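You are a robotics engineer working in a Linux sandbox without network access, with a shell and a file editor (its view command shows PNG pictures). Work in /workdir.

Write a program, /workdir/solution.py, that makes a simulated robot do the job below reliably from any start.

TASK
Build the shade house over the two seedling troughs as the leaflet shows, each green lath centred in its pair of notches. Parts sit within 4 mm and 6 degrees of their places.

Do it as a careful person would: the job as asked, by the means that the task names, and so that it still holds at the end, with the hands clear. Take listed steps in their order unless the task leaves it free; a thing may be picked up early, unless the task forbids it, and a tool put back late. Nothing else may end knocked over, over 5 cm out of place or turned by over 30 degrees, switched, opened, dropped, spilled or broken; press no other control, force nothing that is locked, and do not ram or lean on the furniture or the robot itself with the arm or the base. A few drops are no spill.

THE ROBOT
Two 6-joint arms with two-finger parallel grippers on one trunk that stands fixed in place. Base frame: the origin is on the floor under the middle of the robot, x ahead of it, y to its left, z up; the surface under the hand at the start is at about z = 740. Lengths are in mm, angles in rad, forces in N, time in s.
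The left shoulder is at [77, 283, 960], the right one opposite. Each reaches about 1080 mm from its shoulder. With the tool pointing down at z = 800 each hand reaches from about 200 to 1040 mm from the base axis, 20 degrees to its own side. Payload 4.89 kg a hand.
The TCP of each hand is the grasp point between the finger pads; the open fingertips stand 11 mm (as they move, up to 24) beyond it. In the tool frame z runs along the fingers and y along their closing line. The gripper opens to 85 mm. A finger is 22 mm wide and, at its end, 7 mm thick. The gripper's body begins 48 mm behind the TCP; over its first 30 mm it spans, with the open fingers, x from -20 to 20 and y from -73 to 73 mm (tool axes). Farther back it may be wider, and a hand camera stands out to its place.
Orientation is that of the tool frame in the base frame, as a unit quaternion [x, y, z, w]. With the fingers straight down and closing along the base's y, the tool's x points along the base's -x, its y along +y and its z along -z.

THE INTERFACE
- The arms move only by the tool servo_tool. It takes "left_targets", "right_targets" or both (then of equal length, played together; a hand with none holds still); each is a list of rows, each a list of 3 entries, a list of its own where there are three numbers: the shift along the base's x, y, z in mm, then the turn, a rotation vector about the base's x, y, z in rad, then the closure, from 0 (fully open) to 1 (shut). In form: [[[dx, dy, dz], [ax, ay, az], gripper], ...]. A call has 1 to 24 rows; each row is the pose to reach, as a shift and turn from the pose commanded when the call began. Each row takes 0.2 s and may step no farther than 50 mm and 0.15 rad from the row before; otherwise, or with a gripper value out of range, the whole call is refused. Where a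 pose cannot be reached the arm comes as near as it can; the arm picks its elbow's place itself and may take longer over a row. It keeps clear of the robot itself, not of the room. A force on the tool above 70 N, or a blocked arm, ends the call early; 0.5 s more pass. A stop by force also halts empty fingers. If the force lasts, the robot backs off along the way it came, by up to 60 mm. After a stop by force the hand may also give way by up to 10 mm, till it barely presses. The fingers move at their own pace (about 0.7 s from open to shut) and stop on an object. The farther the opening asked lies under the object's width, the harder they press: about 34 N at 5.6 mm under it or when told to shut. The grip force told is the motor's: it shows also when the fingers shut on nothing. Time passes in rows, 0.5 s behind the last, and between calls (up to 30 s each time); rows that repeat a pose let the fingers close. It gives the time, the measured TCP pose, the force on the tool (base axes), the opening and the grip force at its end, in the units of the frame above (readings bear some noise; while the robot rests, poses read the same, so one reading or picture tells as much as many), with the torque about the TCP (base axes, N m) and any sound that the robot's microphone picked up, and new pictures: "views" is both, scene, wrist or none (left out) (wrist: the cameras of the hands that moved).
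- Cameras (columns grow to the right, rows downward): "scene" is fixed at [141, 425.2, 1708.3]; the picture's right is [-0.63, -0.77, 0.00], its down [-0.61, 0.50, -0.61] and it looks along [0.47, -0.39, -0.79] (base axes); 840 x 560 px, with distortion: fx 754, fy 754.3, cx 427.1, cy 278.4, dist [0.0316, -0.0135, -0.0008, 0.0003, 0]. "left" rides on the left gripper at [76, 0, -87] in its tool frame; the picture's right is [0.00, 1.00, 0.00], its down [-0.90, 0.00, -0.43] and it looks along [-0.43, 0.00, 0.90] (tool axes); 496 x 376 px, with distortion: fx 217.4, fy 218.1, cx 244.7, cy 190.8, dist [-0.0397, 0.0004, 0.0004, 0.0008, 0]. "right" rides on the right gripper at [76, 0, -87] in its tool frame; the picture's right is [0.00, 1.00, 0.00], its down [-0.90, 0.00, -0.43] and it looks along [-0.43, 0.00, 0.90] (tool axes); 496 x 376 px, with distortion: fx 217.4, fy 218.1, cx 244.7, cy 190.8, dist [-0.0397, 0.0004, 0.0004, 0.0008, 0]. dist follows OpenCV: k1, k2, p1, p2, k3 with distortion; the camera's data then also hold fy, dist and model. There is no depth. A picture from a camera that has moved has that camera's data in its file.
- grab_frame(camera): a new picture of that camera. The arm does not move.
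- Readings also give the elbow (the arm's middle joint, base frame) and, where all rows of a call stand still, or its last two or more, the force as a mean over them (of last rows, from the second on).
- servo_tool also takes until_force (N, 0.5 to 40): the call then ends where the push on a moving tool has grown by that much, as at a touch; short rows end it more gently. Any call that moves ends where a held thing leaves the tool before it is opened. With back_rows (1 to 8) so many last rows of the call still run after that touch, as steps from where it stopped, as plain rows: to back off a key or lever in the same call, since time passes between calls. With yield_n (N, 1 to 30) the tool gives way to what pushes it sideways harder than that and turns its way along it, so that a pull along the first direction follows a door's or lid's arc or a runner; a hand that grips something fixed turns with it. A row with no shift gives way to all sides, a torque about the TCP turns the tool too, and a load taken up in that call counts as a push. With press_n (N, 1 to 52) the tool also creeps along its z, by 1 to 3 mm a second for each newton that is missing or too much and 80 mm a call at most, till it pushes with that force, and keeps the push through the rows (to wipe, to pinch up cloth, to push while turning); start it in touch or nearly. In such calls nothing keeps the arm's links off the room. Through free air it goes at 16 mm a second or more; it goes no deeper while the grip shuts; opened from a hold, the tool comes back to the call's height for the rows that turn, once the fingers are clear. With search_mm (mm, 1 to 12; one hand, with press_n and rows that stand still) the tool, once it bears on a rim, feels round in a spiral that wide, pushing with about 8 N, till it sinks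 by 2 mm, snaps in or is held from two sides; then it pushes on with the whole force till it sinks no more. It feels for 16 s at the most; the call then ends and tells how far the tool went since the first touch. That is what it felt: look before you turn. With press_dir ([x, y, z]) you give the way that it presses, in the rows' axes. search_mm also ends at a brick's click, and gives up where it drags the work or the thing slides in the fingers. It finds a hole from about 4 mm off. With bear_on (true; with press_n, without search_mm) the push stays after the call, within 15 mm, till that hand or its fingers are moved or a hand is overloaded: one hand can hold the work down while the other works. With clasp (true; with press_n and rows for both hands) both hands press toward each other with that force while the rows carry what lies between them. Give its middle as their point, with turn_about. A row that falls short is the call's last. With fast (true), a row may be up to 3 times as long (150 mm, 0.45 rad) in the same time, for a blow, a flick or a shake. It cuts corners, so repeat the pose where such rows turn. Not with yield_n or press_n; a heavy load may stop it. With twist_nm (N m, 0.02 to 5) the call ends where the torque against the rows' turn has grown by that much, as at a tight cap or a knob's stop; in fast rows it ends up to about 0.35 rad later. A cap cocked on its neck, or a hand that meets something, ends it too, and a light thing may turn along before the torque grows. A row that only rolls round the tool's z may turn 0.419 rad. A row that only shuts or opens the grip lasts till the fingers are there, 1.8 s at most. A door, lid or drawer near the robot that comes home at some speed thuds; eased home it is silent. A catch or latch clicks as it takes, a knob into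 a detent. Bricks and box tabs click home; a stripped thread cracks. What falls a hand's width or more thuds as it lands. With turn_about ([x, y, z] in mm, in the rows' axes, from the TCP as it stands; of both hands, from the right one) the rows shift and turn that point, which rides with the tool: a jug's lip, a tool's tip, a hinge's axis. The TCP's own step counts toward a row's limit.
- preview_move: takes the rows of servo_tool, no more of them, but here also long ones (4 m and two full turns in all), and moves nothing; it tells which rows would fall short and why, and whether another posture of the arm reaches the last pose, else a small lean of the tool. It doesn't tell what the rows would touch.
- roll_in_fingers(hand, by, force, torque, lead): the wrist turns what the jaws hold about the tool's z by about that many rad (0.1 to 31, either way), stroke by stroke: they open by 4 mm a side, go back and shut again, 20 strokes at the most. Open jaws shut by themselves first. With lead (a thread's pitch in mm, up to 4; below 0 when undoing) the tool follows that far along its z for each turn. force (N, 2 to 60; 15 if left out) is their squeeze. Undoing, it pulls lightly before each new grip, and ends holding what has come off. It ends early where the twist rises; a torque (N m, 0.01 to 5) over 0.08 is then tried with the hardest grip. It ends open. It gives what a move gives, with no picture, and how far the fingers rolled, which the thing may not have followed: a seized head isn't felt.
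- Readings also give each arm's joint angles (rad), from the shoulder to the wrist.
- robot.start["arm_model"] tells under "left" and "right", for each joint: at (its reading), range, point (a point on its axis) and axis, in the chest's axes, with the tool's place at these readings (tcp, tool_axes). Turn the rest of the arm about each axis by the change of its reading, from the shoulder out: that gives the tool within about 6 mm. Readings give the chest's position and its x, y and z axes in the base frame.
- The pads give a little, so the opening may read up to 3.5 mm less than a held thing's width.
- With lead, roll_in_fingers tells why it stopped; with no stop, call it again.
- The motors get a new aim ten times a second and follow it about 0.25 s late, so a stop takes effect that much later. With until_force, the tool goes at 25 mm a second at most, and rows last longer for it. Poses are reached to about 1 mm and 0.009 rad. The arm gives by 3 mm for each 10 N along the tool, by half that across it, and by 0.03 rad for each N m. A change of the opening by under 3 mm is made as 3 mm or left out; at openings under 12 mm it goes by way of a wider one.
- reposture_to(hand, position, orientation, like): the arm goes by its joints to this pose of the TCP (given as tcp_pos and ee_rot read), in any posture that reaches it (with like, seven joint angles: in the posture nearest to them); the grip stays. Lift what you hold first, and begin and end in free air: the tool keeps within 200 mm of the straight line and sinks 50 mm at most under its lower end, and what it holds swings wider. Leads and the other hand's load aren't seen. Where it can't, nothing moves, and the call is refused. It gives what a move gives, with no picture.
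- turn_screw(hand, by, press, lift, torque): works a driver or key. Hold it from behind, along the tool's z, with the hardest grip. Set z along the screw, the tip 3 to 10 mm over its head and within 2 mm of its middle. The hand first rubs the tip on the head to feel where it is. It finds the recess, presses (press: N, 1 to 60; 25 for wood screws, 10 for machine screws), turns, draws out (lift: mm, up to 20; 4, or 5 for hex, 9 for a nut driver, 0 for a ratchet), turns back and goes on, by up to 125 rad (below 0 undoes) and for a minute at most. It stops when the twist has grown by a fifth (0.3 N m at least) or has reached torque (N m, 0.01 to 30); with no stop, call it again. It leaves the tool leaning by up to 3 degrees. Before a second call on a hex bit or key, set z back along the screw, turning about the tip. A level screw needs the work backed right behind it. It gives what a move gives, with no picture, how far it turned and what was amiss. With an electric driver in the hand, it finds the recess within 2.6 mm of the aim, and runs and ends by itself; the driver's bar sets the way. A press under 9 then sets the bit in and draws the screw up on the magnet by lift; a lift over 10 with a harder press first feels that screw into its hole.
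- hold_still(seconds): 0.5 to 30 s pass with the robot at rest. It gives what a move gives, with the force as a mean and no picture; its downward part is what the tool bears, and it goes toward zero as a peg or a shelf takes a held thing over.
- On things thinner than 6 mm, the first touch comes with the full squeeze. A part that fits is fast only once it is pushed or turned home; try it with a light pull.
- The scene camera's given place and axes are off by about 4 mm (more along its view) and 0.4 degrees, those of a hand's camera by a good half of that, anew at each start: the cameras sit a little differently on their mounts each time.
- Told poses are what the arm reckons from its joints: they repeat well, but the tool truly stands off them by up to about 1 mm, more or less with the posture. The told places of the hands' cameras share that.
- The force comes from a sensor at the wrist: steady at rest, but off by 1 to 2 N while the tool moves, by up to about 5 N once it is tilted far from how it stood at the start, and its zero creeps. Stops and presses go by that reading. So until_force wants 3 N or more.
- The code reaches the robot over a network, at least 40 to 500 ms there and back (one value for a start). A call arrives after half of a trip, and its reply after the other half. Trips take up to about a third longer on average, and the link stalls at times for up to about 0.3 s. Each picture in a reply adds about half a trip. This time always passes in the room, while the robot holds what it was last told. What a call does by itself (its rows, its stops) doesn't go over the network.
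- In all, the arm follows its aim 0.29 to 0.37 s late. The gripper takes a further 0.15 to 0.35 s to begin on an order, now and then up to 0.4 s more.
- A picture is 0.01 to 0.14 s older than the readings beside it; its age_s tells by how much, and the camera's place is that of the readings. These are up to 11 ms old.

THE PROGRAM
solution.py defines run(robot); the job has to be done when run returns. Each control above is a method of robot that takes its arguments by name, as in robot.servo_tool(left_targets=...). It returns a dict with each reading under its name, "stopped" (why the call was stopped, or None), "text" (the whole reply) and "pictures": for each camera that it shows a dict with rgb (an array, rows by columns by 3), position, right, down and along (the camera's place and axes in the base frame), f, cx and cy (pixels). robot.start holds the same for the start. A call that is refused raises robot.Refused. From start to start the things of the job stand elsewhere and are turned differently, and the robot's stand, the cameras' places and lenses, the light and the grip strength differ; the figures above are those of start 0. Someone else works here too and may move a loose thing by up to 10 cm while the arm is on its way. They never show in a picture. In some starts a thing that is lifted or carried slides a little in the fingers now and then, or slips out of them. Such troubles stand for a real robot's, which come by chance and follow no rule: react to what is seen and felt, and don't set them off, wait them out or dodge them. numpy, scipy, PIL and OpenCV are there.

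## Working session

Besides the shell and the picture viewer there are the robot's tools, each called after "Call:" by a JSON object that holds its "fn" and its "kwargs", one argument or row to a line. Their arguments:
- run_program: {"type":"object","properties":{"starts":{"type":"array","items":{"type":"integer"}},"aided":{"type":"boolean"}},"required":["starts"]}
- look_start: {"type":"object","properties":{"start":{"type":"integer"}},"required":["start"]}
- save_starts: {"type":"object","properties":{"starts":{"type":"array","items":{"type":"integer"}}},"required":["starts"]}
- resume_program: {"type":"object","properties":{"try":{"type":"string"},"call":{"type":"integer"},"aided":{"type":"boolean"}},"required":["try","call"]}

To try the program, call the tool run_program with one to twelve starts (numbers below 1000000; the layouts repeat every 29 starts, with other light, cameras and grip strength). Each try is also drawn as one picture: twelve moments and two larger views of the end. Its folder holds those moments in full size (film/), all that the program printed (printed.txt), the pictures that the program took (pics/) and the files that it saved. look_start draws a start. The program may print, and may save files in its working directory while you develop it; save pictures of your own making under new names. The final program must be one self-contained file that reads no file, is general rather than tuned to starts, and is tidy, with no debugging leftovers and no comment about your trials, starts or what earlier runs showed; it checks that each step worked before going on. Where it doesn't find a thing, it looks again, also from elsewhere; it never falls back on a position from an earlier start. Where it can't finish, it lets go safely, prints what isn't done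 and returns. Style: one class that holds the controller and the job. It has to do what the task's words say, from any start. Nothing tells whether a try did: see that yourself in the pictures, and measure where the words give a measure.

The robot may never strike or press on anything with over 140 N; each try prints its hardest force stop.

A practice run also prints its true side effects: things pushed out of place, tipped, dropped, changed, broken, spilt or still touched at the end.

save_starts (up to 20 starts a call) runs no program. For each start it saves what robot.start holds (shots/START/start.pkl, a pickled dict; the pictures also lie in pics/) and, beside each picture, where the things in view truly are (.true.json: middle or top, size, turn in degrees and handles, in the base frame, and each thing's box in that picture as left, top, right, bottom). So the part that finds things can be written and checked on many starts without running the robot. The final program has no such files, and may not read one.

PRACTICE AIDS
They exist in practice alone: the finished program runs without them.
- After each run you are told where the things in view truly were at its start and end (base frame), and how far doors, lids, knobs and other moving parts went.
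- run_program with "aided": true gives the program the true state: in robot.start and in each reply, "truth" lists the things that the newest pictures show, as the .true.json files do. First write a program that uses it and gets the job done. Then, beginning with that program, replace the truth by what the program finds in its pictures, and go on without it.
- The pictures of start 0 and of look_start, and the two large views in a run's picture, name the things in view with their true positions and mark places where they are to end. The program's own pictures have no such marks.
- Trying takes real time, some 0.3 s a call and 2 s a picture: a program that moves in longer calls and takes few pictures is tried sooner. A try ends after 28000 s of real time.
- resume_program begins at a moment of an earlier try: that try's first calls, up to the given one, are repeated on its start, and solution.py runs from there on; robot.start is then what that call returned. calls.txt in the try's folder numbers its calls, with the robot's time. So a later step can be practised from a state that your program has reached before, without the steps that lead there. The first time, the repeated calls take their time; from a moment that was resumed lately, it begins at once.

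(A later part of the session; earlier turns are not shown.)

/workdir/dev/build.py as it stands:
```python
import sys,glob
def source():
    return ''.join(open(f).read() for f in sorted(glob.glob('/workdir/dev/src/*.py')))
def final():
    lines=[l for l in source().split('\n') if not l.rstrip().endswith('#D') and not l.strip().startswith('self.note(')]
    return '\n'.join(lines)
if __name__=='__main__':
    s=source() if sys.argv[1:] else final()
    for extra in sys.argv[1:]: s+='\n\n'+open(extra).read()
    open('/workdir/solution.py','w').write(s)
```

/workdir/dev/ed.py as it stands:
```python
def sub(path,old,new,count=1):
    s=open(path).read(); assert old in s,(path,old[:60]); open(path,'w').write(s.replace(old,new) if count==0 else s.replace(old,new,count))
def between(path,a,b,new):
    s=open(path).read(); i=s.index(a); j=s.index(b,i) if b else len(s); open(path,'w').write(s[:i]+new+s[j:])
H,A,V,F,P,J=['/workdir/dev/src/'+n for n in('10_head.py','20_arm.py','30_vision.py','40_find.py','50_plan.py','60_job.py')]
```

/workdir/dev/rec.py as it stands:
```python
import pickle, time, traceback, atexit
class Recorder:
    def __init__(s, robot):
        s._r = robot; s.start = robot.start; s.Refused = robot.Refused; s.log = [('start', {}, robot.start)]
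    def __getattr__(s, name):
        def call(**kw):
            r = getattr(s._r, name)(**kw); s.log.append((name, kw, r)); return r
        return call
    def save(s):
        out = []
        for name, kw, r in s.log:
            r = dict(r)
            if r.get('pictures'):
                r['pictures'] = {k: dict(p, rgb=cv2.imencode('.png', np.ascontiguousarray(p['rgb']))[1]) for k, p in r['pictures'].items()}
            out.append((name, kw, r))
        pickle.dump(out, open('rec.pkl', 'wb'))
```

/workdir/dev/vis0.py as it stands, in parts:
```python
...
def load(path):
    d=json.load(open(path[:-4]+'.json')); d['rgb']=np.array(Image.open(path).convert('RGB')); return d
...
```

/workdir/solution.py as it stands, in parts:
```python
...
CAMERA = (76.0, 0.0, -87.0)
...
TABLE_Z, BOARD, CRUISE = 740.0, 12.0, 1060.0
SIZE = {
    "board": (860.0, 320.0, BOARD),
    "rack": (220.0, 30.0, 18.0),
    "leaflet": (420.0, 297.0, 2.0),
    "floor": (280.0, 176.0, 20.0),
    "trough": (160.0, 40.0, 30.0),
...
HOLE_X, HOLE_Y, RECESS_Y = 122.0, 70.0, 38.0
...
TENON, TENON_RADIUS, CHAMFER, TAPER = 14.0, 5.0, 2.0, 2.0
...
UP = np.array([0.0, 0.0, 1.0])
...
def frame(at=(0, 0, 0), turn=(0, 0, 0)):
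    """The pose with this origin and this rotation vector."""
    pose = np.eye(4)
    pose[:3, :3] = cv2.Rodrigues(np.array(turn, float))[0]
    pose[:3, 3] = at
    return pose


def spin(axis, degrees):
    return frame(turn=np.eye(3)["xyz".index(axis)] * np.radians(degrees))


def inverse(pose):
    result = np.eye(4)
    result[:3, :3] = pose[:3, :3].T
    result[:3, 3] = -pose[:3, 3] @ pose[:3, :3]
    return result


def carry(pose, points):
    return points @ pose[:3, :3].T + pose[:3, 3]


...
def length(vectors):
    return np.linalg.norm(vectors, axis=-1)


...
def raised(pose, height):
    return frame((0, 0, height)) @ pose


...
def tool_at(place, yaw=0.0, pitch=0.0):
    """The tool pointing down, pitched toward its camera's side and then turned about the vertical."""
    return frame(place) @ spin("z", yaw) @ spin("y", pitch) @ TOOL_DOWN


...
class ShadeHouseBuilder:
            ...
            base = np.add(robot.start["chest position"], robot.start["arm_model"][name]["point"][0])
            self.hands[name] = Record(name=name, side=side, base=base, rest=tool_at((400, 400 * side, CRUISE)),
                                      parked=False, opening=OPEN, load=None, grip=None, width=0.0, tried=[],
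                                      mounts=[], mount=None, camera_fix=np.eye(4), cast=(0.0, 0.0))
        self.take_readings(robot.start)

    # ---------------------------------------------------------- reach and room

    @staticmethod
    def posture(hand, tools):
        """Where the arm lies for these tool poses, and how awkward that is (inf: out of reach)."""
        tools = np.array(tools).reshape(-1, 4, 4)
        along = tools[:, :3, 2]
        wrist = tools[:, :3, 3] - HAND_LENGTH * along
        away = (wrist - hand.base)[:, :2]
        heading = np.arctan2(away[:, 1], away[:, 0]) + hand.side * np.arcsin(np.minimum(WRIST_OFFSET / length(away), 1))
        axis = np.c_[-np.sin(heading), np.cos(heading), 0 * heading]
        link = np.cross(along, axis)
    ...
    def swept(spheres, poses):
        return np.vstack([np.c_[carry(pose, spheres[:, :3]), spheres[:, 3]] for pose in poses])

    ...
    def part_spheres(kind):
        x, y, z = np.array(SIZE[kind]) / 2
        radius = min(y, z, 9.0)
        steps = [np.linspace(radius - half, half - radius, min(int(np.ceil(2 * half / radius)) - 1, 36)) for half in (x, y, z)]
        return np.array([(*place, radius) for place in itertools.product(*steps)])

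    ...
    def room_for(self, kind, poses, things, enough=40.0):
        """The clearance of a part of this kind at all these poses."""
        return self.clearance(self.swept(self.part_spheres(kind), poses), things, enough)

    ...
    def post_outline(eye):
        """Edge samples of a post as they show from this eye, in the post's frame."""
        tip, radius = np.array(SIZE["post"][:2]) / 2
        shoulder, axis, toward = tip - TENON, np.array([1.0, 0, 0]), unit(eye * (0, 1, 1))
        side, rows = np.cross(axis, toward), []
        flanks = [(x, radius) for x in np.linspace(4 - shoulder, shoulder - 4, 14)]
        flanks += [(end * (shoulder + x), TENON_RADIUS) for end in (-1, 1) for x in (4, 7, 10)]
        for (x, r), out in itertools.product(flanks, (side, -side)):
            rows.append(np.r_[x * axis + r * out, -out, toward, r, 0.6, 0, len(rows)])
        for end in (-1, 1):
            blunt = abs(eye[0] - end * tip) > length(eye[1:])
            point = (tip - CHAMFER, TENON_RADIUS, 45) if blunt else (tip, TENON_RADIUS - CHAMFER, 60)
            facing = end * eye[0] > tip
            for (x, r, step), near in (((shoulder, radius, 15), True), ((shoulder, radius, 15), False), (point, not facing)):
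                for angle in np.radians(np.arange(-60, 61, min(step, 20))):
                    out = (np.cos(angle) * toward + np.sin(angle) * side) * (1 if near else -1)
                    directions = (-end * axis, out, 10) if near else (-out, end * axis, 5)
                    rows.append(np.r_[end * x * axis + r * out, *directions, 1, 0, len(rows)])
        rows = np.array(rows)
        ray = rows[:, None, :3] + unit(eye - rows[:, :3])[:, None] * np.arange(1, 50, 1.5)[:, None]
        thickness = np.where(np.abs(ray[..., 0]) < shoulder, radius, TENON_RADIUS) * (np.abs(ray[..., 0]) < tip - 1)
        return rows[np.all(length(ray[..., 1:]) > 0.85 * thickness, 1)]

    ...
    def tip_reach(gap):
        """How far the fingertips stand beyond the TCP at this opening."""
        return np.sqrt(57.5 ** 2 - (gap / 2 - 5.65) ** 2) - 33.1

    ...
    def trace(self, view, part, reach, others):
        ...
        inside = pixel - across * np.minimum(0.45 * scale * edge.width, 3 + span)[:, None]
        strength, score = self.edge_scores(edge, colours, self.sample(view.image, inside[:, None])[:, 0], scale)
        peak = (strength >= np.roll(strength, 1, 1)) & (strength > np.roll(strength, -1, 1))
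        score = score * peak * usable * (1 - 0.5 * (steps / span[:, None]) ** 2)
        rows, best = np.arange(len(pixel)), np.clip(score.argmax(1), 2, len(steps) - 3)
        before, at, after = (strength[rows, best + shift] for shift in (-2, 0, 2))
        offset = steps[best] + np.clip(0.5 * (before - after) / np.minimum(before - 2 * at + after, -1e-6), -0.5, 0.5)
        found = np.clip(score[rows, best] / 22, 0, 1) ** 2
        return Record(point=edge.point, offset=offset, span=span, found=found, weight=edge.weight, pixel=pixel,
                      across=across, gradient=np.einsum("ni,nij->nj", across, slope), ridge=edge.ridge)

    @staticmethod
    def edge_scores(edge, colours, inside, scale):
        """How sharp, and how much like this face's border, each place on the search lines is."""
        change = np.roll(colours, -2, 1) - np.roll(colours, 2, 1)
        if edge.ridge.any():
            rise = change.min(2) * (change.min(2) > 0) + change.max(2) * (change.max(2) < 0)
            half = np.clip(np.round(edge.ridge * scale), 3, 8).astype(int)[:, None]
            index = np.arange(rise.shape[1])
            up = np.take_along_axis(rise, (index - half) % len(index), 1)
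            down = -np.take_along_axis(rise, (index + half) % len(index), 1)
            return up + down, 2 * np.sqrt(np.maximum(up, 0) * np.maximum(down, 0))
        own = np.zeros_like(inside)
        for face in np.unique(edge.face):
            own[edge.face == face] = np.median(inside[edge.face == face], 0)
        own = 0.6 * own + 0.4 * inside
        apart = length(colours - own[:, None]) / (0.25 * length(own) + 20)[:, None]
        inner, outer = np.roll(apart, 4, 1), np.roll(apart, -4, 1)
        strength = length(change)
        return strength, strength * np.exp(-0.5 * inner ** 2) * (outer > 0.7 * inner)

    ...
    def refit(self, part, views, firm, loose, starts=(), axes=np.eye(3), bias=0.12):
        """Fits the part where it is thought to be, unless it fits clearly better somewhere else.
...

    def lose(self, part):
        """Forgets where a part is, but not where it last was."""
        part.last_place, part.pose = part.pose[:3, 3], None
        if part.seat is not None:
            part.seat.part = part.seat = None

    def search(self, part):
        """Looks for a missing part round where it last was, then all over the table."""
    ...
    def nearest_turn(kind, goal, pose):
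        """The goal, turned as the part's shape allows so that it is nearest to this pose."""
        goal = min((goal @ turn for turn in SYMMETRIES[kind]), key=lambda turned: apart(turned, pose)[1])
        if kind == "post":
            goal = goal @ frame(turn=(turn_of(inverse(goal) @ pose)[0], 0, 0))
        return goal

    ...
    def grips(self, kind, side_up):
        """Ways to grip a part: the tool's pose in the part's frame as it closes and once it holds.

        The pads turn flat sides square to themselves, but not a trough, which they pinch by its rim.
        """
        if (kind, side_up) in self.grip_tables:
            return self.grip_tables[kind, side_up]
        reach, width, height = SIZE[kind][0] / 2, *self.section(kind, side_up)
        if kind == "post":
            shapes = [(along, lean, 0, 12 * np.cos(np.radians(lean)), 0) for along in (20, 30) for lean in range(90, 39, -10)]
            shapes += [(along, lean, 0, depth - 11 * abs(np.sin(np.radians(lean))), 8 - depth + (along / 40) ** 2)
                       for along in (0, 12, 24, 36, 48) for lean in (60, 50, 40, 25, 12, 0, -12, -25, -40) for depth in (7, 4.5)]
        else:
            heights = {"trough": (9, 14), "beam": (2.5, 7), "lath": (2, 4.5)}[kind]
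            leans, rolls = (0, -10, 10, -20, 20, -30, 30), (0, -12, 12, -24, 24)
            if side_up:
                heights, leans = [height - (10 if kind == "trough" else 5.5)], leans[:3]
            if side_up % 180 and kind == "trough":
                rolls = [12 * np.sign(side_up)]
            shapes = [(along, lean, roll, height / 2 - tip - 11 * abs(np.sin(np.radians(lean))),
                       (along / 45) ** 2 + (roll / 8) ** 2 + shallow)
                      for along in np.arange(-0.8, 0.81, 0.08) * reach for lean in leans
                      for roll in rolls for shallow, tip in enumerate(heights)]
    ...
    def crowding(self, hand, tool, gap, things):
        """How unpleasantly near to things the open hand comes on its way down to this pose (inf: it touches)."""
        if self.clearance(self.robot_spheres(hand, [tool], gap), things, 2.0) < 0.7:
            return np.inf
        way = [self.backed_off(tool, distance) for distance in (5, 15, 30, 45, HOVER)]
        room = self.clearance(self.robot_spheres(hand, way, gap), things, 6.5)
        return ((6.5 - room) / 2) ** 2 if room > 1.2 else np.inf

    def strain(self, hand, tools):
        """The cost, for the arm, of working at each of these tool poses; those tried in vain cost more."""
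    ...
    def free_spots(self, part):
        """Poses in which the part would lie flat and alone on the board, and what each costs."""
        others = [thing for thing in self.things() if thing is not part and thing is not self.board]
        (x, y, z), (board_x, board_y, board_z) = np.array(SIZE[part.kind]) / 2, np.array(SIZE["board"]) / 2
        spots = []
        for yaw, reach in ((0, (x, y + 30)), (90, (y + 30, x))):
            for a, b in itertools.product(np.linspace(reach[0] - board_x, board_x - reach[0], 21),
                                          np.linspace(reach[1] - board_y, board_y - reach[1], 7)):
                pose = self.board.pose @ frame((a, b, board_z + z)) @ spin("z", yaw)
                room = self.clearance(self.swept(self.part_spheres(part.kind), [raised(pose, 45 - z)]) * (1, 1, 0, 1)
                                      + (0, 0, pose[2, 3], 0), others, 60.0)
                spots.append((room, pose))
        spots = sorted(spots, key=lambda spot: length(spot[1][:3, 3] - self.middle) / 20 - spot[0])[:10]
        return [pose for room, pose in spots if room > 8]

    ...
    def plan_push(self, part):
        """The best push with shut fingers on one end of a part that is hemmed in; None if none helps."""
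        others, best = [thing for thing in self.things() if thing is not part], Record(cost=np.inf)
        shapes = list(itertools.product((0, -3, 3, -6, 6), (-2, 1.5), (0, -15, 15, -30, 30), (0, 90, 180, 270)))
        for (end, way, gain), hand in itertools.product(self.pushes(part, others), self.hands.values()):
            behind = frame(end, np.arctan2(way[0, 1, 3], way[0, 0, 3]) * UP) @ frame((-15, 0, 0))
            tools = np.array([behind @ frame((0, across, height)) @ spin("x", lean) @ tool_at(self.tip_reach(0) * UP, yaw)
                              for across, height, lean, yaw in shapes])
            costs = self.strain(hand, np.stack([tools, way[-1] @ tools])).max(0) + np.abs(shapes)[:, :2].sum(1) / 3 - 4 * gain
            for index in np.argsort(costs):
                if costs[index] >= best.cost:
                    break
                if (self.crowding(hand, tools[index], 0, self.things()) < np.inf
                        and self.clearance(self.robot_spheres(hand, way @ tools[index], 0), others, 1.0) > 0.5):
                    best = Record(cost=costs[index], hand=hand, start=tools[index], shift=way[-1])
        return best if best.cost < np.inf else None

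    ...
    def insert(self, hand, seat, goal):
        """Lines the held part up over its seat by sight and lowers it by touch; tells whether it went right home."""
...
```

Call:
{"fn": "resume_program", "kwargs": {
  "try": "015_start146",
  "call": 101,
  "aided": true
}}

```text
start 146: the program ran to its end; ended at 516 s after 109 calls; force stops 0; side effects: none; picture: runs/023_start146/film.png
truly, at the start (base frame, mm): seedling trough middle [558.0, 310.0, 772.0], turned -96.0 degrees; seedling trough middle [644.0, 256.0, 772.0], turned 73.0 degrees; round post middle [725.0, 338.0, 825.0], turned -90.0 degrees; round post middle [725.0, 278.0, 825.0], turned -90.0 degrees; round post middle [725.0, 218.0, 825.0], turned -90.0 degrees; round post middle [725.0, 158.0, 825.0], turned -90.0 degrees; notched beam middle [549.0, -52.0, 761.0], turned -90.0 degrees; notched beam middle [496.0, -52.0, 761.0], turned -90.0 degrees; green lath middle [645.0, -232.0, 757.0], turned -90.0 degrees; green lath middle [511.0, -372.0, 757.0], turned -175.0 degrees; green lath middle [645.0, -320.0, 757.0], turned -90.0 degrees; green lath middle [645.0, -364.0, 757.0], turned -90.0 degrees; green lath middle [645.0, -408.0, 757.0], turned -90.0 degrees; green lath middle [645.0, -452.0, 757.0], turned -90.0 degrees; black potting board middle [625.0, -52.0, 755.0], turned -90.0 degrees; shade house floor middle [680.0, -52.0, 762.0], turned -90.0 degrees
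truly, at the end (base frame, mm): seedling trough middle [642.0, -52.0, 786.0], turned 90.0 degrees; seedling trough middle [718.0, -52.0, 786.0], turned -90.0 degrees; round post middle [725.0, 338.0, 825.0], turned -90.0 degrees; round post middle [725.0, 278.0, 825.0], turned -90.0 degrees; round post middle [725.0, 218.0, 825.0], turned -90.0 degrees; round post middle [725.0, 158.0, 825.0], turned -90.0 degrees; notched beam middle [549.0, -52.0, 761.0], turned -90.0 degrees; notched beam middle [496.0, -52.0, 761.0], turned -90.0 degrees; green lath middle [645.0, -232.0, 757.0], turned -90.0 degrees; green lath middle [511.0, -372.0, 757.0], turned -175.0 degrees; green lath middle [645.0, -320.0, 757.0], turned -90.0 degrees; green lath middle [645.0, -364.0, 757.0], turned -90.0 degrees; green lath middle [645.0, -408.0, 757.0], turned -90.0 degrees; green lath middle [645.0, -452.0, 757.0], turned -90.0 degrees
Not done: 4 x post, 2 x beam, 6 x lath
```

```bash
cd /workdir; grep -v "judge\|cast" runs/023_start146/notes.txt | cut -c1-170 | tail -9; ls runs | tail -12; awk 'length>120 {print FILENAME": "FNR": "length}' dev/src/*.py
```

```text
[58] take trough left 17.6 [582.7 201.4 770.8] [1.9 0.7 1.3] 41.0
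[92] found trough [538.5 192.8 765.4] [ 0.01  1.   -0.  ] [-0.  0.  1.]
[96] take trough left 0.5 [537.9 193.2 765.8] [-0.6  0.4  0.4] 51.0
[103]   grip 0.98 47 [0.3 0.1 0. ] [ 0.  -0.   0.1]
[103]   off [  0.7   0.1 -24. ] 0.5
[105]   felt 4.0 -0.8 [-0.4  0.2]
[109]   put 0.93 71 [641.9 -52.2 779.9]
[109]   misfit [ 0.3 -0.  -0.2 -0.1 -0.  -0.3] 0.2
[110] PRINT Not done: 4 x post, 2 x beam, 6 x lath
015_start160
015_start163
015_start167
016_start152
017_start152
018_start146
019_start200
019_start201
019_start202
019_start203
022_start146
023_start146
dev/src/20_arm.py: 42: 127
dev/src/20_arm.py: 83: 121
dev/src/30_vision.py: 36: 132
dev/src/30_vision.py: 69: 125
dev/src/40_find.py: 30: 121
dev/src/40_find.py: 153: 127
dev/src/40_find.py: 316: 141
dev/src/40_find.py: 349: 135
dev/src/50_plan.py: 60: 126
dev/src/50_plan.py: 62: 129
dev/src/50_plan.py: 78: 127
dev/src/50_plan.py: 115: 123
dev/src/50_plan.py: 185: 131
dev/src/50_plan.py: 186: 129
dev/src/50_plan.py: 198: 122
dev/src/50_plan.py: 200: 126
dev/src/60_job.py: 24: 126
dev/src/60_job.py: 27: 144
dev/src/60_job.py: 48: 128
dev/src/60_job.py: 50: 165
dev/src/60_job.py: 57: 121
```

```bash
cd /workdir; cp -r dev/src dev/src_v15; python dev/build.py; awk 'length>120 {print FNR": "$0}' solution.py; python - <<'EOF'
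import ast,re
s=open('/workdir/solution.py').read(); t=ast.parse(s)
names=[n.name for n in ast.walk(t) if isinstance(n,ast.FunctionDef)]
for n in t.body:
    if isinstance(n,ast.Assign):
        for x in ast.walk(n.targets[0]):
            if isinstance(x,ast.Name): names.append(x.id)
print([n for n in names if len(re.findall(r'\b'+n+r'\b',s))<2])
# unused locals
for f in ast.walk(t):
    if isinstance(f,ast.FunctionDef):
        st={x.id for x in ast.walk(f) if isinstance(x,ast.Name) and isinstance(x.ctx,ast.Store)}|{a.arg for a in f.args.args}
        ld={x.id for x in ast.walk(f) if isinstance(x,ast.Name) and isinstance(x.ctx,ast.Load)}
        u=st-ld-{'_'}
        if u: print(f.name,u)
kw={k.arg for c in ast.walk(t) if isinstance(c,ast.Call) and getattr(c.func,'id','')=='Record' for k in c.keywords if k.arg}
print([k for k in kw if not re.search(r'\.'+k+r'\b',s)])
EOF
```

```text
194:         steps = [np.linspace(radius - half, half - radius, min(int(np.ceil(2 * half / radius)) - 1, 36)) for half in (x, y, z)]
235:                 spheres = np.vstack([spheres, self.swept(self.part_spheres(load.kind), np.array(tools) @ inverse(grip))])
394:             faces += [edges(spin("z", turn) @ wall, [[(TAPER - x, -z), (x - TAPER, -z), (x, z), (-x, z)]], 25) for turn in (0, 180)]
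427:             for (x, r, step), near in (((shoulder, radius, 15), True), ((shoulder, radius, 15), False), (point, not facing)):
706:         """Plans of where the views show the kind's colour at these heights; known things of that colour count little."""
1082:             shapes = [(along, lean, 0, 12 * np.cos(np.radians(lean)), 0) for along in (20, 30) for lean in range(90, 39, -10)]
1084:                        for along in (0, 12, 24, 36, 48) for lean in (60, 50, 40, 25, 12, 0, -12, -25, -40) for depth in (7, 4.5)]
1100:             marks = [(-reach, 0, 0)] if kind == "post" else [(end * min(reach, HOLE_X + 10), 0, height / 2) for end in (-1, 1)]
1137:                     best = min(best, (strains[index] + extra + self.crowding(hand, tools[index], gap, things), index, gap),
1207:                 on_board = np.all(np.abs(carry(inverse(self.board.pose), moved[:3, 3]))[:2] < np.divide(SIZE["board"], 2)[:2] - 30)
1208:                 if self.room_for(part.kind, [raised(moved, 4)], others) < -4 or (moved[2, 3] > TABLE_Z + BOARD and not on_board):
1220:             tools = np.array([behind @ frame((0, across, height)) @ spin("x", lean) @ tool_at(self.tip_reach(0) * UP, yaw)
1222:             costs = self.strain(hand, np.stack([tools, way[-1] @ tools])).max(0) + np.abs(shapes)[:, :2].sum(1) / 3 - 4 * gain
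1276:         found = self.refit(part, [view], (0.8, play, 0.8, 0.3, 0.5, 0.3), (5, play, 5, 0.3, 5, 0.5), starts, tool[:3, :3], bias)
1283:         """Goes to a pose near this one from which the held post's foot shows against the dark board, if there is one."""
['__init__']
lose {'self'}
['across', 'pixel']
```

```bash
cd /workdir; cat > /tmp/e.py <<'EOF'
import sys; sys.path.insert(0,'/workdir/dev')
from ed import *
sub(A,'''        steps = [np.linspace(radius - half, half - radius, min(int(np.ceil(2 * half / radius)) - 1, 36)) for half in (x, y, z)]
''','''        steps = [np.linspace(radius - half, half - radius, min(int(np.ceil(2 * half / radius)) - 1, 36))
                 for half in (x, y, z)]
''')
sub(A,'''                spheres = np.vstack([spheres, self.swept(self.part_spheres(load.kind), np.array(tools) @ inverse(grip))])
''','''                carried = self.swept(self.part_spheres(load.kind), np.array(tools) @ inverse(grip))
                spheres = np.vstack([spheres, carried])
''')
sub(V,'''            faces += [edges(spin("z", turn) @ wall, [[(TAPER - x, -z), (x - TAPER, -z), (x, z), (-x, z)]], 25) for turn in (0, 180)]
''','''            tapered = [(TAPER - x, -z), (x - TAPER, -z), (x, z), (-x, z)]
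            faces += [edges(spin("z", turn) @ wall, [tapered], 25) for turn in (0, 180)]
''')
sub(V,'''            for (x, r, step), near in (((shoulder, radius, 15), True), ((shoulder, radius, 15), False), (point, not facing)):
                for angle in np.radians(np.arange(-60, 61, min(step, 20))):
''','''            arcs = [(shoulder, radius, 15, True), (shoulder, radius, 15, False), (*point, 20, not facing)]
            for x, r, step, near in arcs:
                for angle in np.radians(np.arange(-60, 61, step)):
''')
sub(V,'''            point = (tip - CHAMFER, TENON_RADIUS, 45) if blunt else (tip, TENON_RADIUS - CHAMFER, 60)
''','''            point = (tip - CHAMFER, TENON_RADIUS) if blunt else (tip, TENON_RADIUS - CHAMFER)
''')
sub(V,'''        return Record(point=edge.point, offset=offset, span=span, found=found, weight=edge.weight, pixel=pixel,
                      across=across, gradient=np.einsum("ni,nij->nj", across, slope), ridge=edge.ridge)
''','''        return Record(point=edge.point, offset=offset, span=span, found=found, weight=edge.weight,
                      gradient=np.einsum("ni,nij->nj", across, slope))
''')
sub(V,'''        apart = length(colours - own[:, None]) / (0.25 * length(own) + 20)[:, None]
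        inner, outer = np.roll(apart, 4, 1), np.roll(apart, -4, 1)
''','''        unlike = length(colours - own[:, None]) / (0.25 * length(own) + 20)[:, None]
        inner, outer = np.roll(unlike, 4, 1), np.roll(unlike, -4, 1)
''')
sub(F,'''at these heights; known things of that colour count little."""''','''at these heights; known look-alikes count little."""''')
sub(F,'''    def lose(self, part):''','''    @staticmethod
    def lose(part):''')
sub(P,'''            shapes = [(along, lean, 0, 12 * np.cos(np.radians(lean)), 0) for along in (20, 30) for lean in range(90, 39, -10)]
''','''            shapes = [(along, lean, 0, 12 * np.cos(np.radians(lean)), 0)
                      for along in (20, 30) for lean in range(90, 39, -10)]
''')
sub(P,'''                       for along in (0, 12, 24, 36, 48) for lean in (60, 50, 40, 25, 12, 0, -12, -25, -40) for depth in (7, 4.5)]
''','''                       for along in (0, 12, 24, 36, 48) for lean in (60, 50, 40, 25, 12, 0, -12, -25, -40)
                       for depth in (7, 4.5)]
''')
sub(P,'''            marks = [(-reach, 0, 0)] if kind == "post" else [(end * min(reach, HOLE_X + 10), 0, height / 2) for end in (-1, 1)]
            sight = carry(inverse(hold), np.array(marks)) - CAMERA
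''','''            sight = carry(inverse(hold), np.array(ends)) - CAMERA
''')
sub(P,'''        if kind == "post":
            shapes = [(along''','''        if kind == "post":
            ends = [(-reach, 0, 0)]
            shapes = [(along''')
sub(P,'''        else:
            heights = {"trough": (9, 14)''','''        else:
            ends = [(end * min(reach, HOLE_X + 10), 0, height / 2) for end in (-1, 1)]
            heights = {"trough": (9, 14)''')
sub(P,'''        The pads turn flat sides square to themselves, but not a trough, which they pinch by its rim.
''','''        The pads turn flat sides square to themselves, but not a trough, which they pinch by its rim.
        A grip costs more the less it lets the hand's camera see one of the part's ends.
''')
sub(P,'''                    best = min(best, (strains[index] + extra + self.crowding(hand, tools[index], gap, things), index, gap),
                               key=lambda choice: choice[0])
''','''                    cost = strains[index] + extra + self.crowding(hand, tools[index], gap, things)
                    if cost < best[0]:
                        best = (cost, index, gap)
''')
sub(P,'''                on_board = np.all(np.abs(carry(inverse(self.board.pose), moved[:3, 3]))[:2] < np.divide(SIZE["board"], 2)[:2] - 30)
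                if self.room_for(part.kind, [raised(moved, 4)], others) < -4 or (moved[2, 3] > TABLE_Z + BOARD and not on_board):
                    break
''','''                to_edge = np.divide(SIZE["board"], 2) - np.abs(carry(inverse(self.board.pose), moved[:3, 3]))
                would_fall = moved[2, 3] > TABLE_Z + BOARD and to_edge[:2].min() <= 30
                if would_fall or self.room_for(part.kind, [raised(moved, 4)], others) < -4:
                    break
''')
sub(P,'''            tools = np.array([behind @ frame((0, across, height)) @ spin("x", lean) @ tool_at(self.tip_reach(0) * UP, yaw)
                              for across, height, lean, yaw in shapes])
            costs = self.strain(hand, np.stack([tools, way[-1] @ tools])).max(0) + np.abs(shapes)[:, :2].sum(1) / 3 - 4 * gain
''','''            tools = behind @ stances
            costs = self.strain(hand, np.stack([tools, way[-1] @ tools])).max(0) + offsets / 3 - 4 * gain
''')
sub(P,'''(0, 90, 180, 270)))
''','''(0, 90, 180, 270)))
        stances = np.array([frame((0, across, height)) @ spin("x", lean) @ tool_at(self.tip_reach(0) * UP, yaw)
                            for across, height, lean, yaw in shapes])
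        offsets = np.abs(shapes)[:, :2].sum(1)
''')
sub(J,'''        found = self.refit(part, [view], (0.8, play, 0.8, 0.3, 0.5, 0.3), (5, play, 5, 0.3, 5, 0.5), starts, tool[:3, :3], bias)
''','''        firm, loose = (0.8, play, 0.8, 0.3, 0.5, 0.3), (5, play, 5, 0.3, 5, 0.5)
        found = self.refit(part, [view], firm, loose, starts, tool[:3, :3], bias)
''')
sub(J,'''        """Goes to a pose near this one from which the held post's foot shows against the dark board, if there is one."""''','''        """Goes to a nearby pose, if there is one, from which the held post's foot shows against the dark board."""''')
sub(P,'''        """Poses in which the part would lie flat and alone on the board, and what each costs."""''','''        """Poses in which the part would lie flat and alone on the board."""''')
EOF
python /tmp/e.py; python dev/build.py; python -m py_compile solution.py; awk 'length>120 {print FNR": "$0}' solution.py; python dev/build.py dev/rec.py dev/drop_run.py; python -m py_compile solution.py
```

```text
(no output)
```

Call:
{"fn": "run_program", "kwargs": {
  "starts": [202,311,314,317,322,326,331,338],
  "aided": true
}}

```text
start 202: the program ran to its end; ended at 1105 s after 499 calls; force stops 0; side effects: none; picture: runs/024_start202/film.png
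truly, at the start (base frame, mm): seedling trough middle [532.0, 252.0, 772.0], turned -74.0 degrees; seedling trough middle [635.0, 298.0, 772.0], turned -90.0 degrees; round post middle [725.0, 388.0, 825.0], turned -90.0 degrees; round post middle [725.0, 328.0, 825.0], turned -90.0 degrees; round post middle [725.0, 268.0, 825.0], turned -90.0 degrees; round post middle [725.0, 208.0, 825.0], turned -90.0 degrees; notched beam middle [549.0, -2.0, 761.0], turned -90.0 degrees; notched beam middle [496.0, -2.0, 761.0], turned -90.0 degrees; green lath middle [645.0, -182.0, 757.0], turned -90.0 degrees; green lath middle [645.0, -226.0, 757.0], turned -90.0 degrees; green lath middle [645.0, -270.0, 757.0], turned -90.0 degrees; green lath middle [742.0, -310.0, 757.0], turned 85.0 degrees; green lath middle [645.0, -358.0, 757.0], turned -90.0 degrees; green lath middle [645.0, -402.0, 757.0], turned -90.0 degrees; shade house floor middle [680.0, -2.0, 762.0], turned -90.0 degrees; black potting board middle [625.0, -2.0, 755.0], turned -90.0 degrees
truly, at the end (base frame, mm): seedling trough middle [718.0, -2.0, 786.0], turned -90.0 degrees; seedling trough middle [642.0, -2.0, 786.0], turned 90.0 degrees; round post middle [610.0, -124.0, 827.0], turned -103.0 degrees; round post middle [750.0, 120.0, 827.0], turned -101.0 degrees; round post middle [750.0, -124.0, 827.0], turned -120.0 degrees; round post middle [610.0, 120.0, 827.0], turned -104.0 degrees; notched beam middle [784.0, 53.0, 775.0], turned -44.0 degrees; notched beam middle [750.0, -2.0, 891.0], turned -90.0 degrees; green lath middle [645.0, -182.0, 757.0], turned -90.0 degrees; green lath middle [645.0, -226.0, 757.0], turned -90.0 degrees; green lath middle [645.0, -270.0, 757.0],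 turned -90.0 degrees; green lath middle [742.0, -310.0, 757.0], turned 85.0 degrees; green lath middle [645.0, -358.0, 757.0], turned -90.0 degrees; green lath middle [645.0, -402.0, 757.0], turned -90.0 degrees
['[499] PRINT A beam is not to be found.', '[500] PRINT Not done: 1 x beam, 6 x lath']

start 311: the program ran to its end; ended at 1122 s after 554 calls; force stops 0; side effects: none; picture: runs/024_start311/film.png
truly, at the start (base frame, mm): seedling trough middle [606.0, 458.0, 772.0], turned -86.0 degrees; seedling trough middle [695.0, 455.0, 772.0], turned 68.0 degrees; round post middle [775.0, 488.0, 825.0], turned -90.0 degrees; round post middle [775.0, 428.0, 825.0], turned -90.0 degrees; round post middle [775.0, 368.0, 825.0], turned -90.0 degrees; round post middle [775.0, 308.0, 825.0], turned -90.0 degrees; notched beam middle [599.0, 98.0, 761.0], turned -90.0 degrees; notched beam middle [524.0, 412.0, 761.0], turned -94.0 degrees; green lath middle [527.0, -145.0, 757.0], turned 170.0 degrees; green lath middle [695.0, -126.0, 757.0], turned -90.0 degrees; green lath middle [695.0, -170.0, 757.0], turned -90.0 degrees; green lath middle [695.0, -214.0, 757.0], turned -90.0 degrees; green lath middle [695.0, -258.0, 757.0], turned -90.0 degrees; green lath middle [593.0, -298.0, 757.0], turned 93.0 degrees; shade house floor middle [730.0, 98.0, 762.0], turned -90.0 degrees; black potting board middle [675.0, 98.0, 755.0], turned -90.0 degrees
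truly, at the end (base frame, mm): seedling trough middle [692.0, 98.0, 786.0], turned 90.0 degrees; seedling trough middle [768.0, 98.0, 786.0], turned -90.0 degrees; round post middle [800.0, -24.0, 827.0], turned 64.0 degrees; round post middle [660.0, -24.0, 827.0], turned -77.0 degrees; round post middle [660.0, 220.0, 827.0], turned -90.0 degrees; round post middle [800.0, 220.0, 827.0], turned 56.0 degrees; notched beam middle [801.0, 99.0, 891.0], turned -90.0 degrees; notched beam middle [660.0, 98.0, 891.0], turned 90.0 degrees; green lath middle [730.0, 154.0, 899.0], turned -90.0 degrees; green lath middle [729.0, 191.0, 899.0], turned -90.0 degrees; green lath middle [729.0, 117.0, 899.0], turned -90.0 degrees; green lath middle [730.0, 6.0, 899.0], turned -90.0 degrees; green lath middle [730.0, 43.0, 899.0], turned -90.0 degrees; green lath middle [730.0, 79.0, 899.0], turned 90.0 degrees
['[351] PRINT Setback: a beam slipped out of the fingers', '[555] PRINT The shade house is built.']

start 314: the program ran to its end; ended at 1531 s after 691 calls; force stops 0; side effects: none; picture: runs/024_start314/film.png
truly, at the start (base frame, mm): seedling trough middle [478.0, 411.0, 772.0], turned 1.0 degrees; seedling trough middle [589.0, 291.0, 772.0], turned 61.0 degrees; round post middle [675.0, 438.0, 825.0], turned -90.0 degrees; round post middle [675.0, 378.0, 825.0], turned -90.0 degrees; round post middle [675.0, 318.0, 825.0], turned -90.0 degrees; round post middle [675.0, 258.0, 825.0], turned -90.0 degrees; notched beam middle [499.0, 48.0, 761.0], turned -90.0 degrees; notched beam middle [434.0, 84.0, 761.0], turned -99.0 degrees; green lath middle [595.0, -132.0, 757.0], turned -90.0 degrees; green lath middle [595.0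, -176.0, 757.0], turned -90.0 degrees; green lath middle [595.0, -220.0, 757.0], turned -90.0 degrees; green lath middle [595.0, -264.0, 757.0], turned -90.0 degrees; green lath middle [595.0, -308.0, 757.0], turned -90.0 degrees; green lath middle [694.0, -364.0, 757.0], turned 101.0 degrees; shade house floor middle [630.0, 48.0, 762.0], turned -90.0 degrees; black potting board middle [575.0, 48.0, 755.0], turned -90.0 degrees
truly, at the end (base frame, mm): seedling trough middle [668.0, 47.0, 786.0], turned 90.0 degrees; seedling trough middle [592.0, 48.0, 786.0], turned -90.0 degrees; round post middle [700.0, 170.0, 827.0], turned -120.0 degrees; round post middle [560.0, -75.0, 827.0], turned -150.0 degrees; round post middle [560.0, 170.0, 827.0], turned -4.0 degrees; round post middle [700.0, -74.0, 827.0], turned 103.0 degrees; notched beam middle [700.0, 48.0, 891.0], turned -90.0 degrees; notched beam middle [560.0, 47.0, 891.0], turned -90.0 degrees; green lath middle [630.0, -45.0, 899.0], turned -90.0 degrees; green lath middle [630.0, 29.0, 899.0], turned -90.0 degrees; green lath middle [630.0, 66.0, 899.0], turned -90.0 degrees; green lath middle [630.0, 103.0, 899.0], turned -90.0 degrees; green lath middle [630.0, 140.0, 899.0], turned -90.0 degrees; green lath middle [630.0, -8.0, 899.0], turned 90.0 degrees
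['[530] PRINT Setback: a beam slipped out of the fingers', '[692] PRINT The shade house is built.']

start 317: the program ran to its end; ended at 645 s after 359 calls; force stops 0; side effects: none; picture: runs/024_start317/film.png
truly, at the start (base frame, mm): seedling trough middle [505.0, 274.0, 772.0], turned -86.0 degrees; seedling trough middle [638.0, 372.0, 772.0], turned -103.0 degrees; round post middle [725.0, 388.0, 825.0], turned -90.0 degrees; round post middle [725.0, 328.0, 825.0], turned -90.0 degrees; round post middle [725.0, 268.0, 825.0], turned -90.0 degrees; round post middle [725.0, 208.0, 825.0], turned -90.0 degrees; notched beam middle [549.0, -2.0, 761.0], turned -90.0 degrees; notched beam middle [503.0, -32.0, 761.0], turned -87.0 degrees; green lath middle [645.0, -182.0, 757.0], turned -90.0 degrees; green lath middle [672.0, -224.0, 757.0], turned -92.0 degrees; green lath middle [645.0, -270.0, 757.0], turned -90.0 degrees; green lath middle [645.0, -314.0, 757.0], turned -90.0 degrees; green lath middle [645.0, -358.0, 757.0], turned -90.0 degrees; green lath middle [645.0, -402.0, 757.0], turned -90.0 degrees; shade house floor middle [680.0, -2.0, 762.0], turned -90.0 degrees; black potting board middle [625.0, -2.0, 755.0], turned -90.0 degrees
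truly, at the end (base frame, mm): seedling trough middle [642.0, -2.0, 786.0], turned -90.0 degrees; seedling trough middle [718.0, -2.0, 786.0], turned 90.0 degrees; round post middle [610.0, -124.0, 827.0], turned -135.0 degrees; round post middle [750.0, -124.0, 827.0], turned -81.0 degrees; round post middle [750.0, 120.0, 827.0], turned -105.0 degrees; round post middle [610.0, 120.0, 827.0], turned -105.0 degrees; notched beam middle [610.0, -2.0, 891.0], turned -90.0 degrees; notched beam middle [751.0, -2.0, 891.0], turned -90.0 degrees; green lath middle [680.0, -94.0, 899.0], turned -90.0 degrees; green lath middle [680.0, -21.0, 899.0], turned -90.0 degrees; green lath middle [680.0, 90.0, 899.0], turned -90.0 degrees; green lath middle [680.0, 53.0, 899.0], turned -90.0 degrees; green lath middle [680.0, 16.0, 899.0], turned -90.0 degrees; green lath middle [680.0, -58.0, 899.0], turned -90.0 degrees
['[101] PRINT Setback: a post slipped out of the fingers', '[360] PRINT The shade house is built.']

start 322: the program ran to its end; ended at 900 s after 477 calls; force stops 0; side effects: none; picture: runs/024_start322/film.png
truly, at the start (base frame, mm): seedling trough middle [431.0, 314.0, 772.0], turned 76.0 degrees; seedling trough middle [535.0, 298.0, 772.0], turned -90.0 degrees; round post middle [625.0, 388.0, 825.0], turned -90.0 degrees; round post middle [625.0, 328.0, 825.0], turned -90.0 degrees; round post middle [625.0, 268.0, 825.0], turned -90.0 degrees; round post middle [625.0, 208.0, 825.0], turned -90.0 degrees; notched beam middle [449.0, -2.0, 761.0], turned -90.0 degrees; notched beam middle [396.0, -2.0, 761.0], turned -90.0 degrees; green lath middle [545.0, -182.0, 757.0], turned -90.0 degrees; green lath middle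 [545.0, -226.0, 757.0], turned -90.0 degrees; green lath middle [545.0, -270.0, 757.0], turned -90.0 degrees; green lath middle [545.0, -314.0, 757.0], turned -90.0 degrees; green lath middle [545.0, -358.0, 757.0], turned -90.0 degrees; green lath middle [545.0, -402.0, 757.0], turned -90.0 degrees; shade house floor middle [580.0, -2.0, 762.0], turned -90.0 degrees; black potting board middle [525.0, -2.0, 755.0], turned -90.0 degrees
truly, at the end (base frame, mm): seedling trough middle [618.0, -2.0, 786.0], turned -90.0 degrees; seedling trough middle [542.0, -2.0, 786.0], turned 90.0 degrees; round post middle [509.0, -124.0, 827.0], turned -150.0 degrees; round post middle [649.0, 120.0, 827.0], turned -105.0 degrees; round post middle [649.0, -124.0, 827.0], turned -120.0 degrees; round post middle [510.0, 120.0, 827.0], turned -94.0 degrees; notched beam middle [509.0, -2.0, 891.0], turned -90.0 degrees; notched beam middle [649.0, -2.0, 891.0], turned -90.0 degrees; green lath middle [579.0, -94.0, 899.0], turned -90.0 degrees; green lath middle [580.0, 16.0, 899.0], turned -90.0 degrees; green lath middle [579.0, 91.0, 899.0], turned -90.0 degrees; green lath middle [578.0, 53.0, 899.0], turned -90.0 degrees; green lath middle [579.0, -20.0, 899.0], turned -90.0 degrees; green lath middle [580.0, -57.0, 899.0], turned -90.0 degrees
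['[422] PRINT Setback: a lath slipped out of the fingers', '[478] PRINT The shade house is built.']

start 326: the program ran to its end; ended at 1005 s after 503 calls; force stops 0; side effects: none; picture: runs/024_start326/film.png
truly, at the start (base frame, mm): seedling trough middle [542.0, 397.0, 772.0], turned -100.0 degrees; seedling trough middle [691.0, 316.0, 772.0], turned -102.0 degrees; round post middle [775.0, 438.0, 825.0], turned -90.0 degrees; round post middle [775.0, 378.0, 825.0], turned -90.0 degrees; round post middle [775.0, 318.0, 825.0], turned -90.0 degrees; round post middle [775.0, 258.0, 825.0], turned -90.0 degrees; notched beam middle [599.0, 48.0, 761.0], turned -90.0 degrees; notched beam middle [529.0, 134.0, 761.0], turned 79.0 degrees; green lath middle [695.0, -132.0, 757.0], turned -90.0 degrees; green lath middle [695.0, -176.0, 757.0], turned -90.0 degrees; green lath middle [695.0, -220.0, 757.0], turned -90.0 degrees; green lath middle [695.0, -264.0, 757.0], turned -90.0 degrees; green lath middle [695.0, -308.0, 757.0], turned -90.0 degrees; green lath middle [695.0, -352.0, 757.0], turned -90.0 degrees; black potting board middle [675.0, 48.0, 755.0], turned -90.0 degrees; shade house floor middle [730.0, 48.0, 762.0], turned -90.0 degrees
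truly, at the end (base frame, mm): seedling trough middle [692.0, 48.0, 786.0], turned 90.0 degrees; seedling trough middle [768.0, 48.0, 786.0], turned 90.0 degrees; round post middle [800.0, -74.0, 827.0], turned -135.0 degrees; round post middle [660.0, 170.0, 827.0], turned -105.0 degrees; round post middle [660.0, -74.0, 827.0], turned -120.0 degrees; round post middle [800.0, 170.0, 827.0], turned -105.0 degrees; notched beam middle [660.0, 48.0, 891.0], turned -90.0 degrees; notched beam middle [801.0, 48.0, 891.0], turned 90.0 degrees; green lath middle [730.0, -44.0, 899.0], turned -90.0 degrees; green lath middle [729.0, 140.0, 899.0], turned -90.0 degrees; green lath middle [730.0, 29.0, 899.0], turned -90.0 degrees; green lath middle [729.0, 66.0, 899.0], turned -90.0 degrees; green lath middle [730.0, 103.0, 899.0], turned -90.0 degrees; green lath middle [729.0, -7.0, 899.0], turned -90.0 degrees
['[392] PRINT Setback: something has been moved', '[504] PRINT The shade house is built.']

start 331: the program ran to its end; ended at 668 s after 332 calls; force stops 0; side effects: none; picture: runs/024_start331/film.png
truly, at the start (base frame, mm): seedling trough middle [602.0, 437.0, 772.0], turned -93.0 degrees; seedling trough middle [693.0, 391.0, 772.0], turned -106.0 degrees; round post middle [775.0, 438.0, 825.0], turned -90.0 degrees; round post middle [775.0, 378.0, 825.0], turned -90.0 degrees; round post middle [775.0, 318.0, 825.0], turned -90.0 degrees; round post middle [775.0, 258.0, 825.0], turned -90.0 degrees; notched beam middle [599.0, 48.0, 761.0], turned -90.0 degrees; notched beam middle [546.0, 48.0, 761.0], turned -90.0 degrees; green lath middle [695.0, -132.0, 757.0], turned -90.0 degrees; green lath middle [695.0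, -176.0, 757.0], turned -90.0 degrees; green lath middle [695.0, -220.0, 757.0], turned -90.0 degrees; green lath middle [695.0, -264.0, 757.0], turned -90.0 degrees; green lath middle [695.0, -308.0, 757.0], turned -90.0 degrees; green lath middle [651.0, -366.0, 757.0], turned 99.0 degrees; shade house floor middle [730.0, 48.0, 762.0], turned -90.0 degrees; black potting board middle [675.0, 48.0, 755.0], turned -90.0 degrees
truly, at the end (base frame, mm): seedling trough middle [768.0, 48.0, 786.0], turned 90.0 degrees; seedling trough middle [692.0, 48.0, 786.0], turned 90.0 degrees; round post middle [660.0, -74.0, 827.0], turned -136.0 degrees; round post middle [660.0, 170.0, 827.0], turned -105.0 degrees; round post middle [800.0, -74.0, 827.0], turned -120.0 degrees; round post middle [800.0, 170.0, 827.0], turned -105.0 degrees; notched beam middle [659.0, 48.0, 891.0], turned -90.0 degrees; notched beam middle [800.0, 48.0, 891.0], turned -90.0 degrees; green lath middle [730.0, 103.0, 899.0], turned 90.0 degrees; green lath middle [730.0, 140.0, 899.0], turned -90.0 degrees; green lath middle [730.0, -8.0, 899.0], turned -90.0 degrees; green lath middle [730.0, 66.0, 899.0], turned -90.0 degrees; green lath middle [730.0, 29.0, 899.0], turned -90.0 degrees; green lath middle [730.0, -44.0, 899.0], turned 90.0 degrees
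['[333] PRINT The shade house is built.']

start 338: the program ran to its end; ended at 1358 s after 634 calls; force stops 0; side effects: none; picture: runs/024_start338/film.png
truly, at the start (base frame, mm): seedling trough middle [570.0, 465.0, 772.0], turned 75.0 degrees; seedling trough middle [685.0, 398.0, 772.0], turned -90.0 degrees; round post middle [775.0, 488.0, 825.0], turned -90.0 degrees; round post middle [775.0, 428.0, 825.0], turned -90.0 degrees; round post middle [775.0, 368.0, 825.0], turned -90.0 degrees; round post middle [775.0, 308.0, 825.0], turned -90.0 degrees; notched beam middle [599.0, 98.0, 761.0], turned -90.0 degrees; notched beam middle [517.0, -66.0, 761.0], turned -95.0 degrees; green lath middle [663.0, -89.0, 757.0], turned 95.0 degrees; green lath middle [695.0, -126.0, 757.0], turned -90.0 degrees; green lath middle [695.0, -170.0, 757.0], turned -90.0 degrees; green lath middle [695.0, -214.0, 757.0], turned -90.0 degrees; green lath middle [720.0, -259.0, 757.0], turned 94.0 degrees; green lath middle [695.0, -302.0, 757.0], turned -90.0 degrees; shade house floor middle [730.0, 98.0, 762.0], turned -90.0 degrees; black potting board middle [675.0, 98.0, 755.0], turned -90.0 degrees
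truly, at the end (base frame, mm): seedling trough middle [768.0, 98.0, 786.0], turned -90.0 degrees; seedling trough middle [692.0, 98.0, 786.0], turned 90.0 degrees; round post middle [660.0, 220.0, 827.0], turned 101.0 degrees; round post middle [800.0, 220.0, 827.0], turned 146.0 degrees; round post middle [660.0, -24.0, 827.0], turned -120.0 degrees; round post middle [800.0, -24.0, 827.0], turned -33.0 degrees; notched beam middle [660.0, 98.0, 891.0], turned -90.0 degrees; notched beam middle [801.0, 97.0, 891.0], turned -90.0 degrees; green lath middle [730.0, 116.0, 899.0], turned 89.0 degrees; green lath middle [730.0, 153.0, 899.0], turned -91.0 degrees; green lath middle [730.0, 190.0, 899.0], turned -90.0 degrees; green lath middle [730.0, 6.0, 899.0], turned -90.0 degrees; green lath middle [730.0, 43.0, 899.0], turned 90.0 degrees; green lath middle [730.0, 79.0, 899.0], turned -91.0 degrees
['[529] PRINT Setback: a lath slipped out of the fingers', '[635] PRINT The shade house is built.']
```

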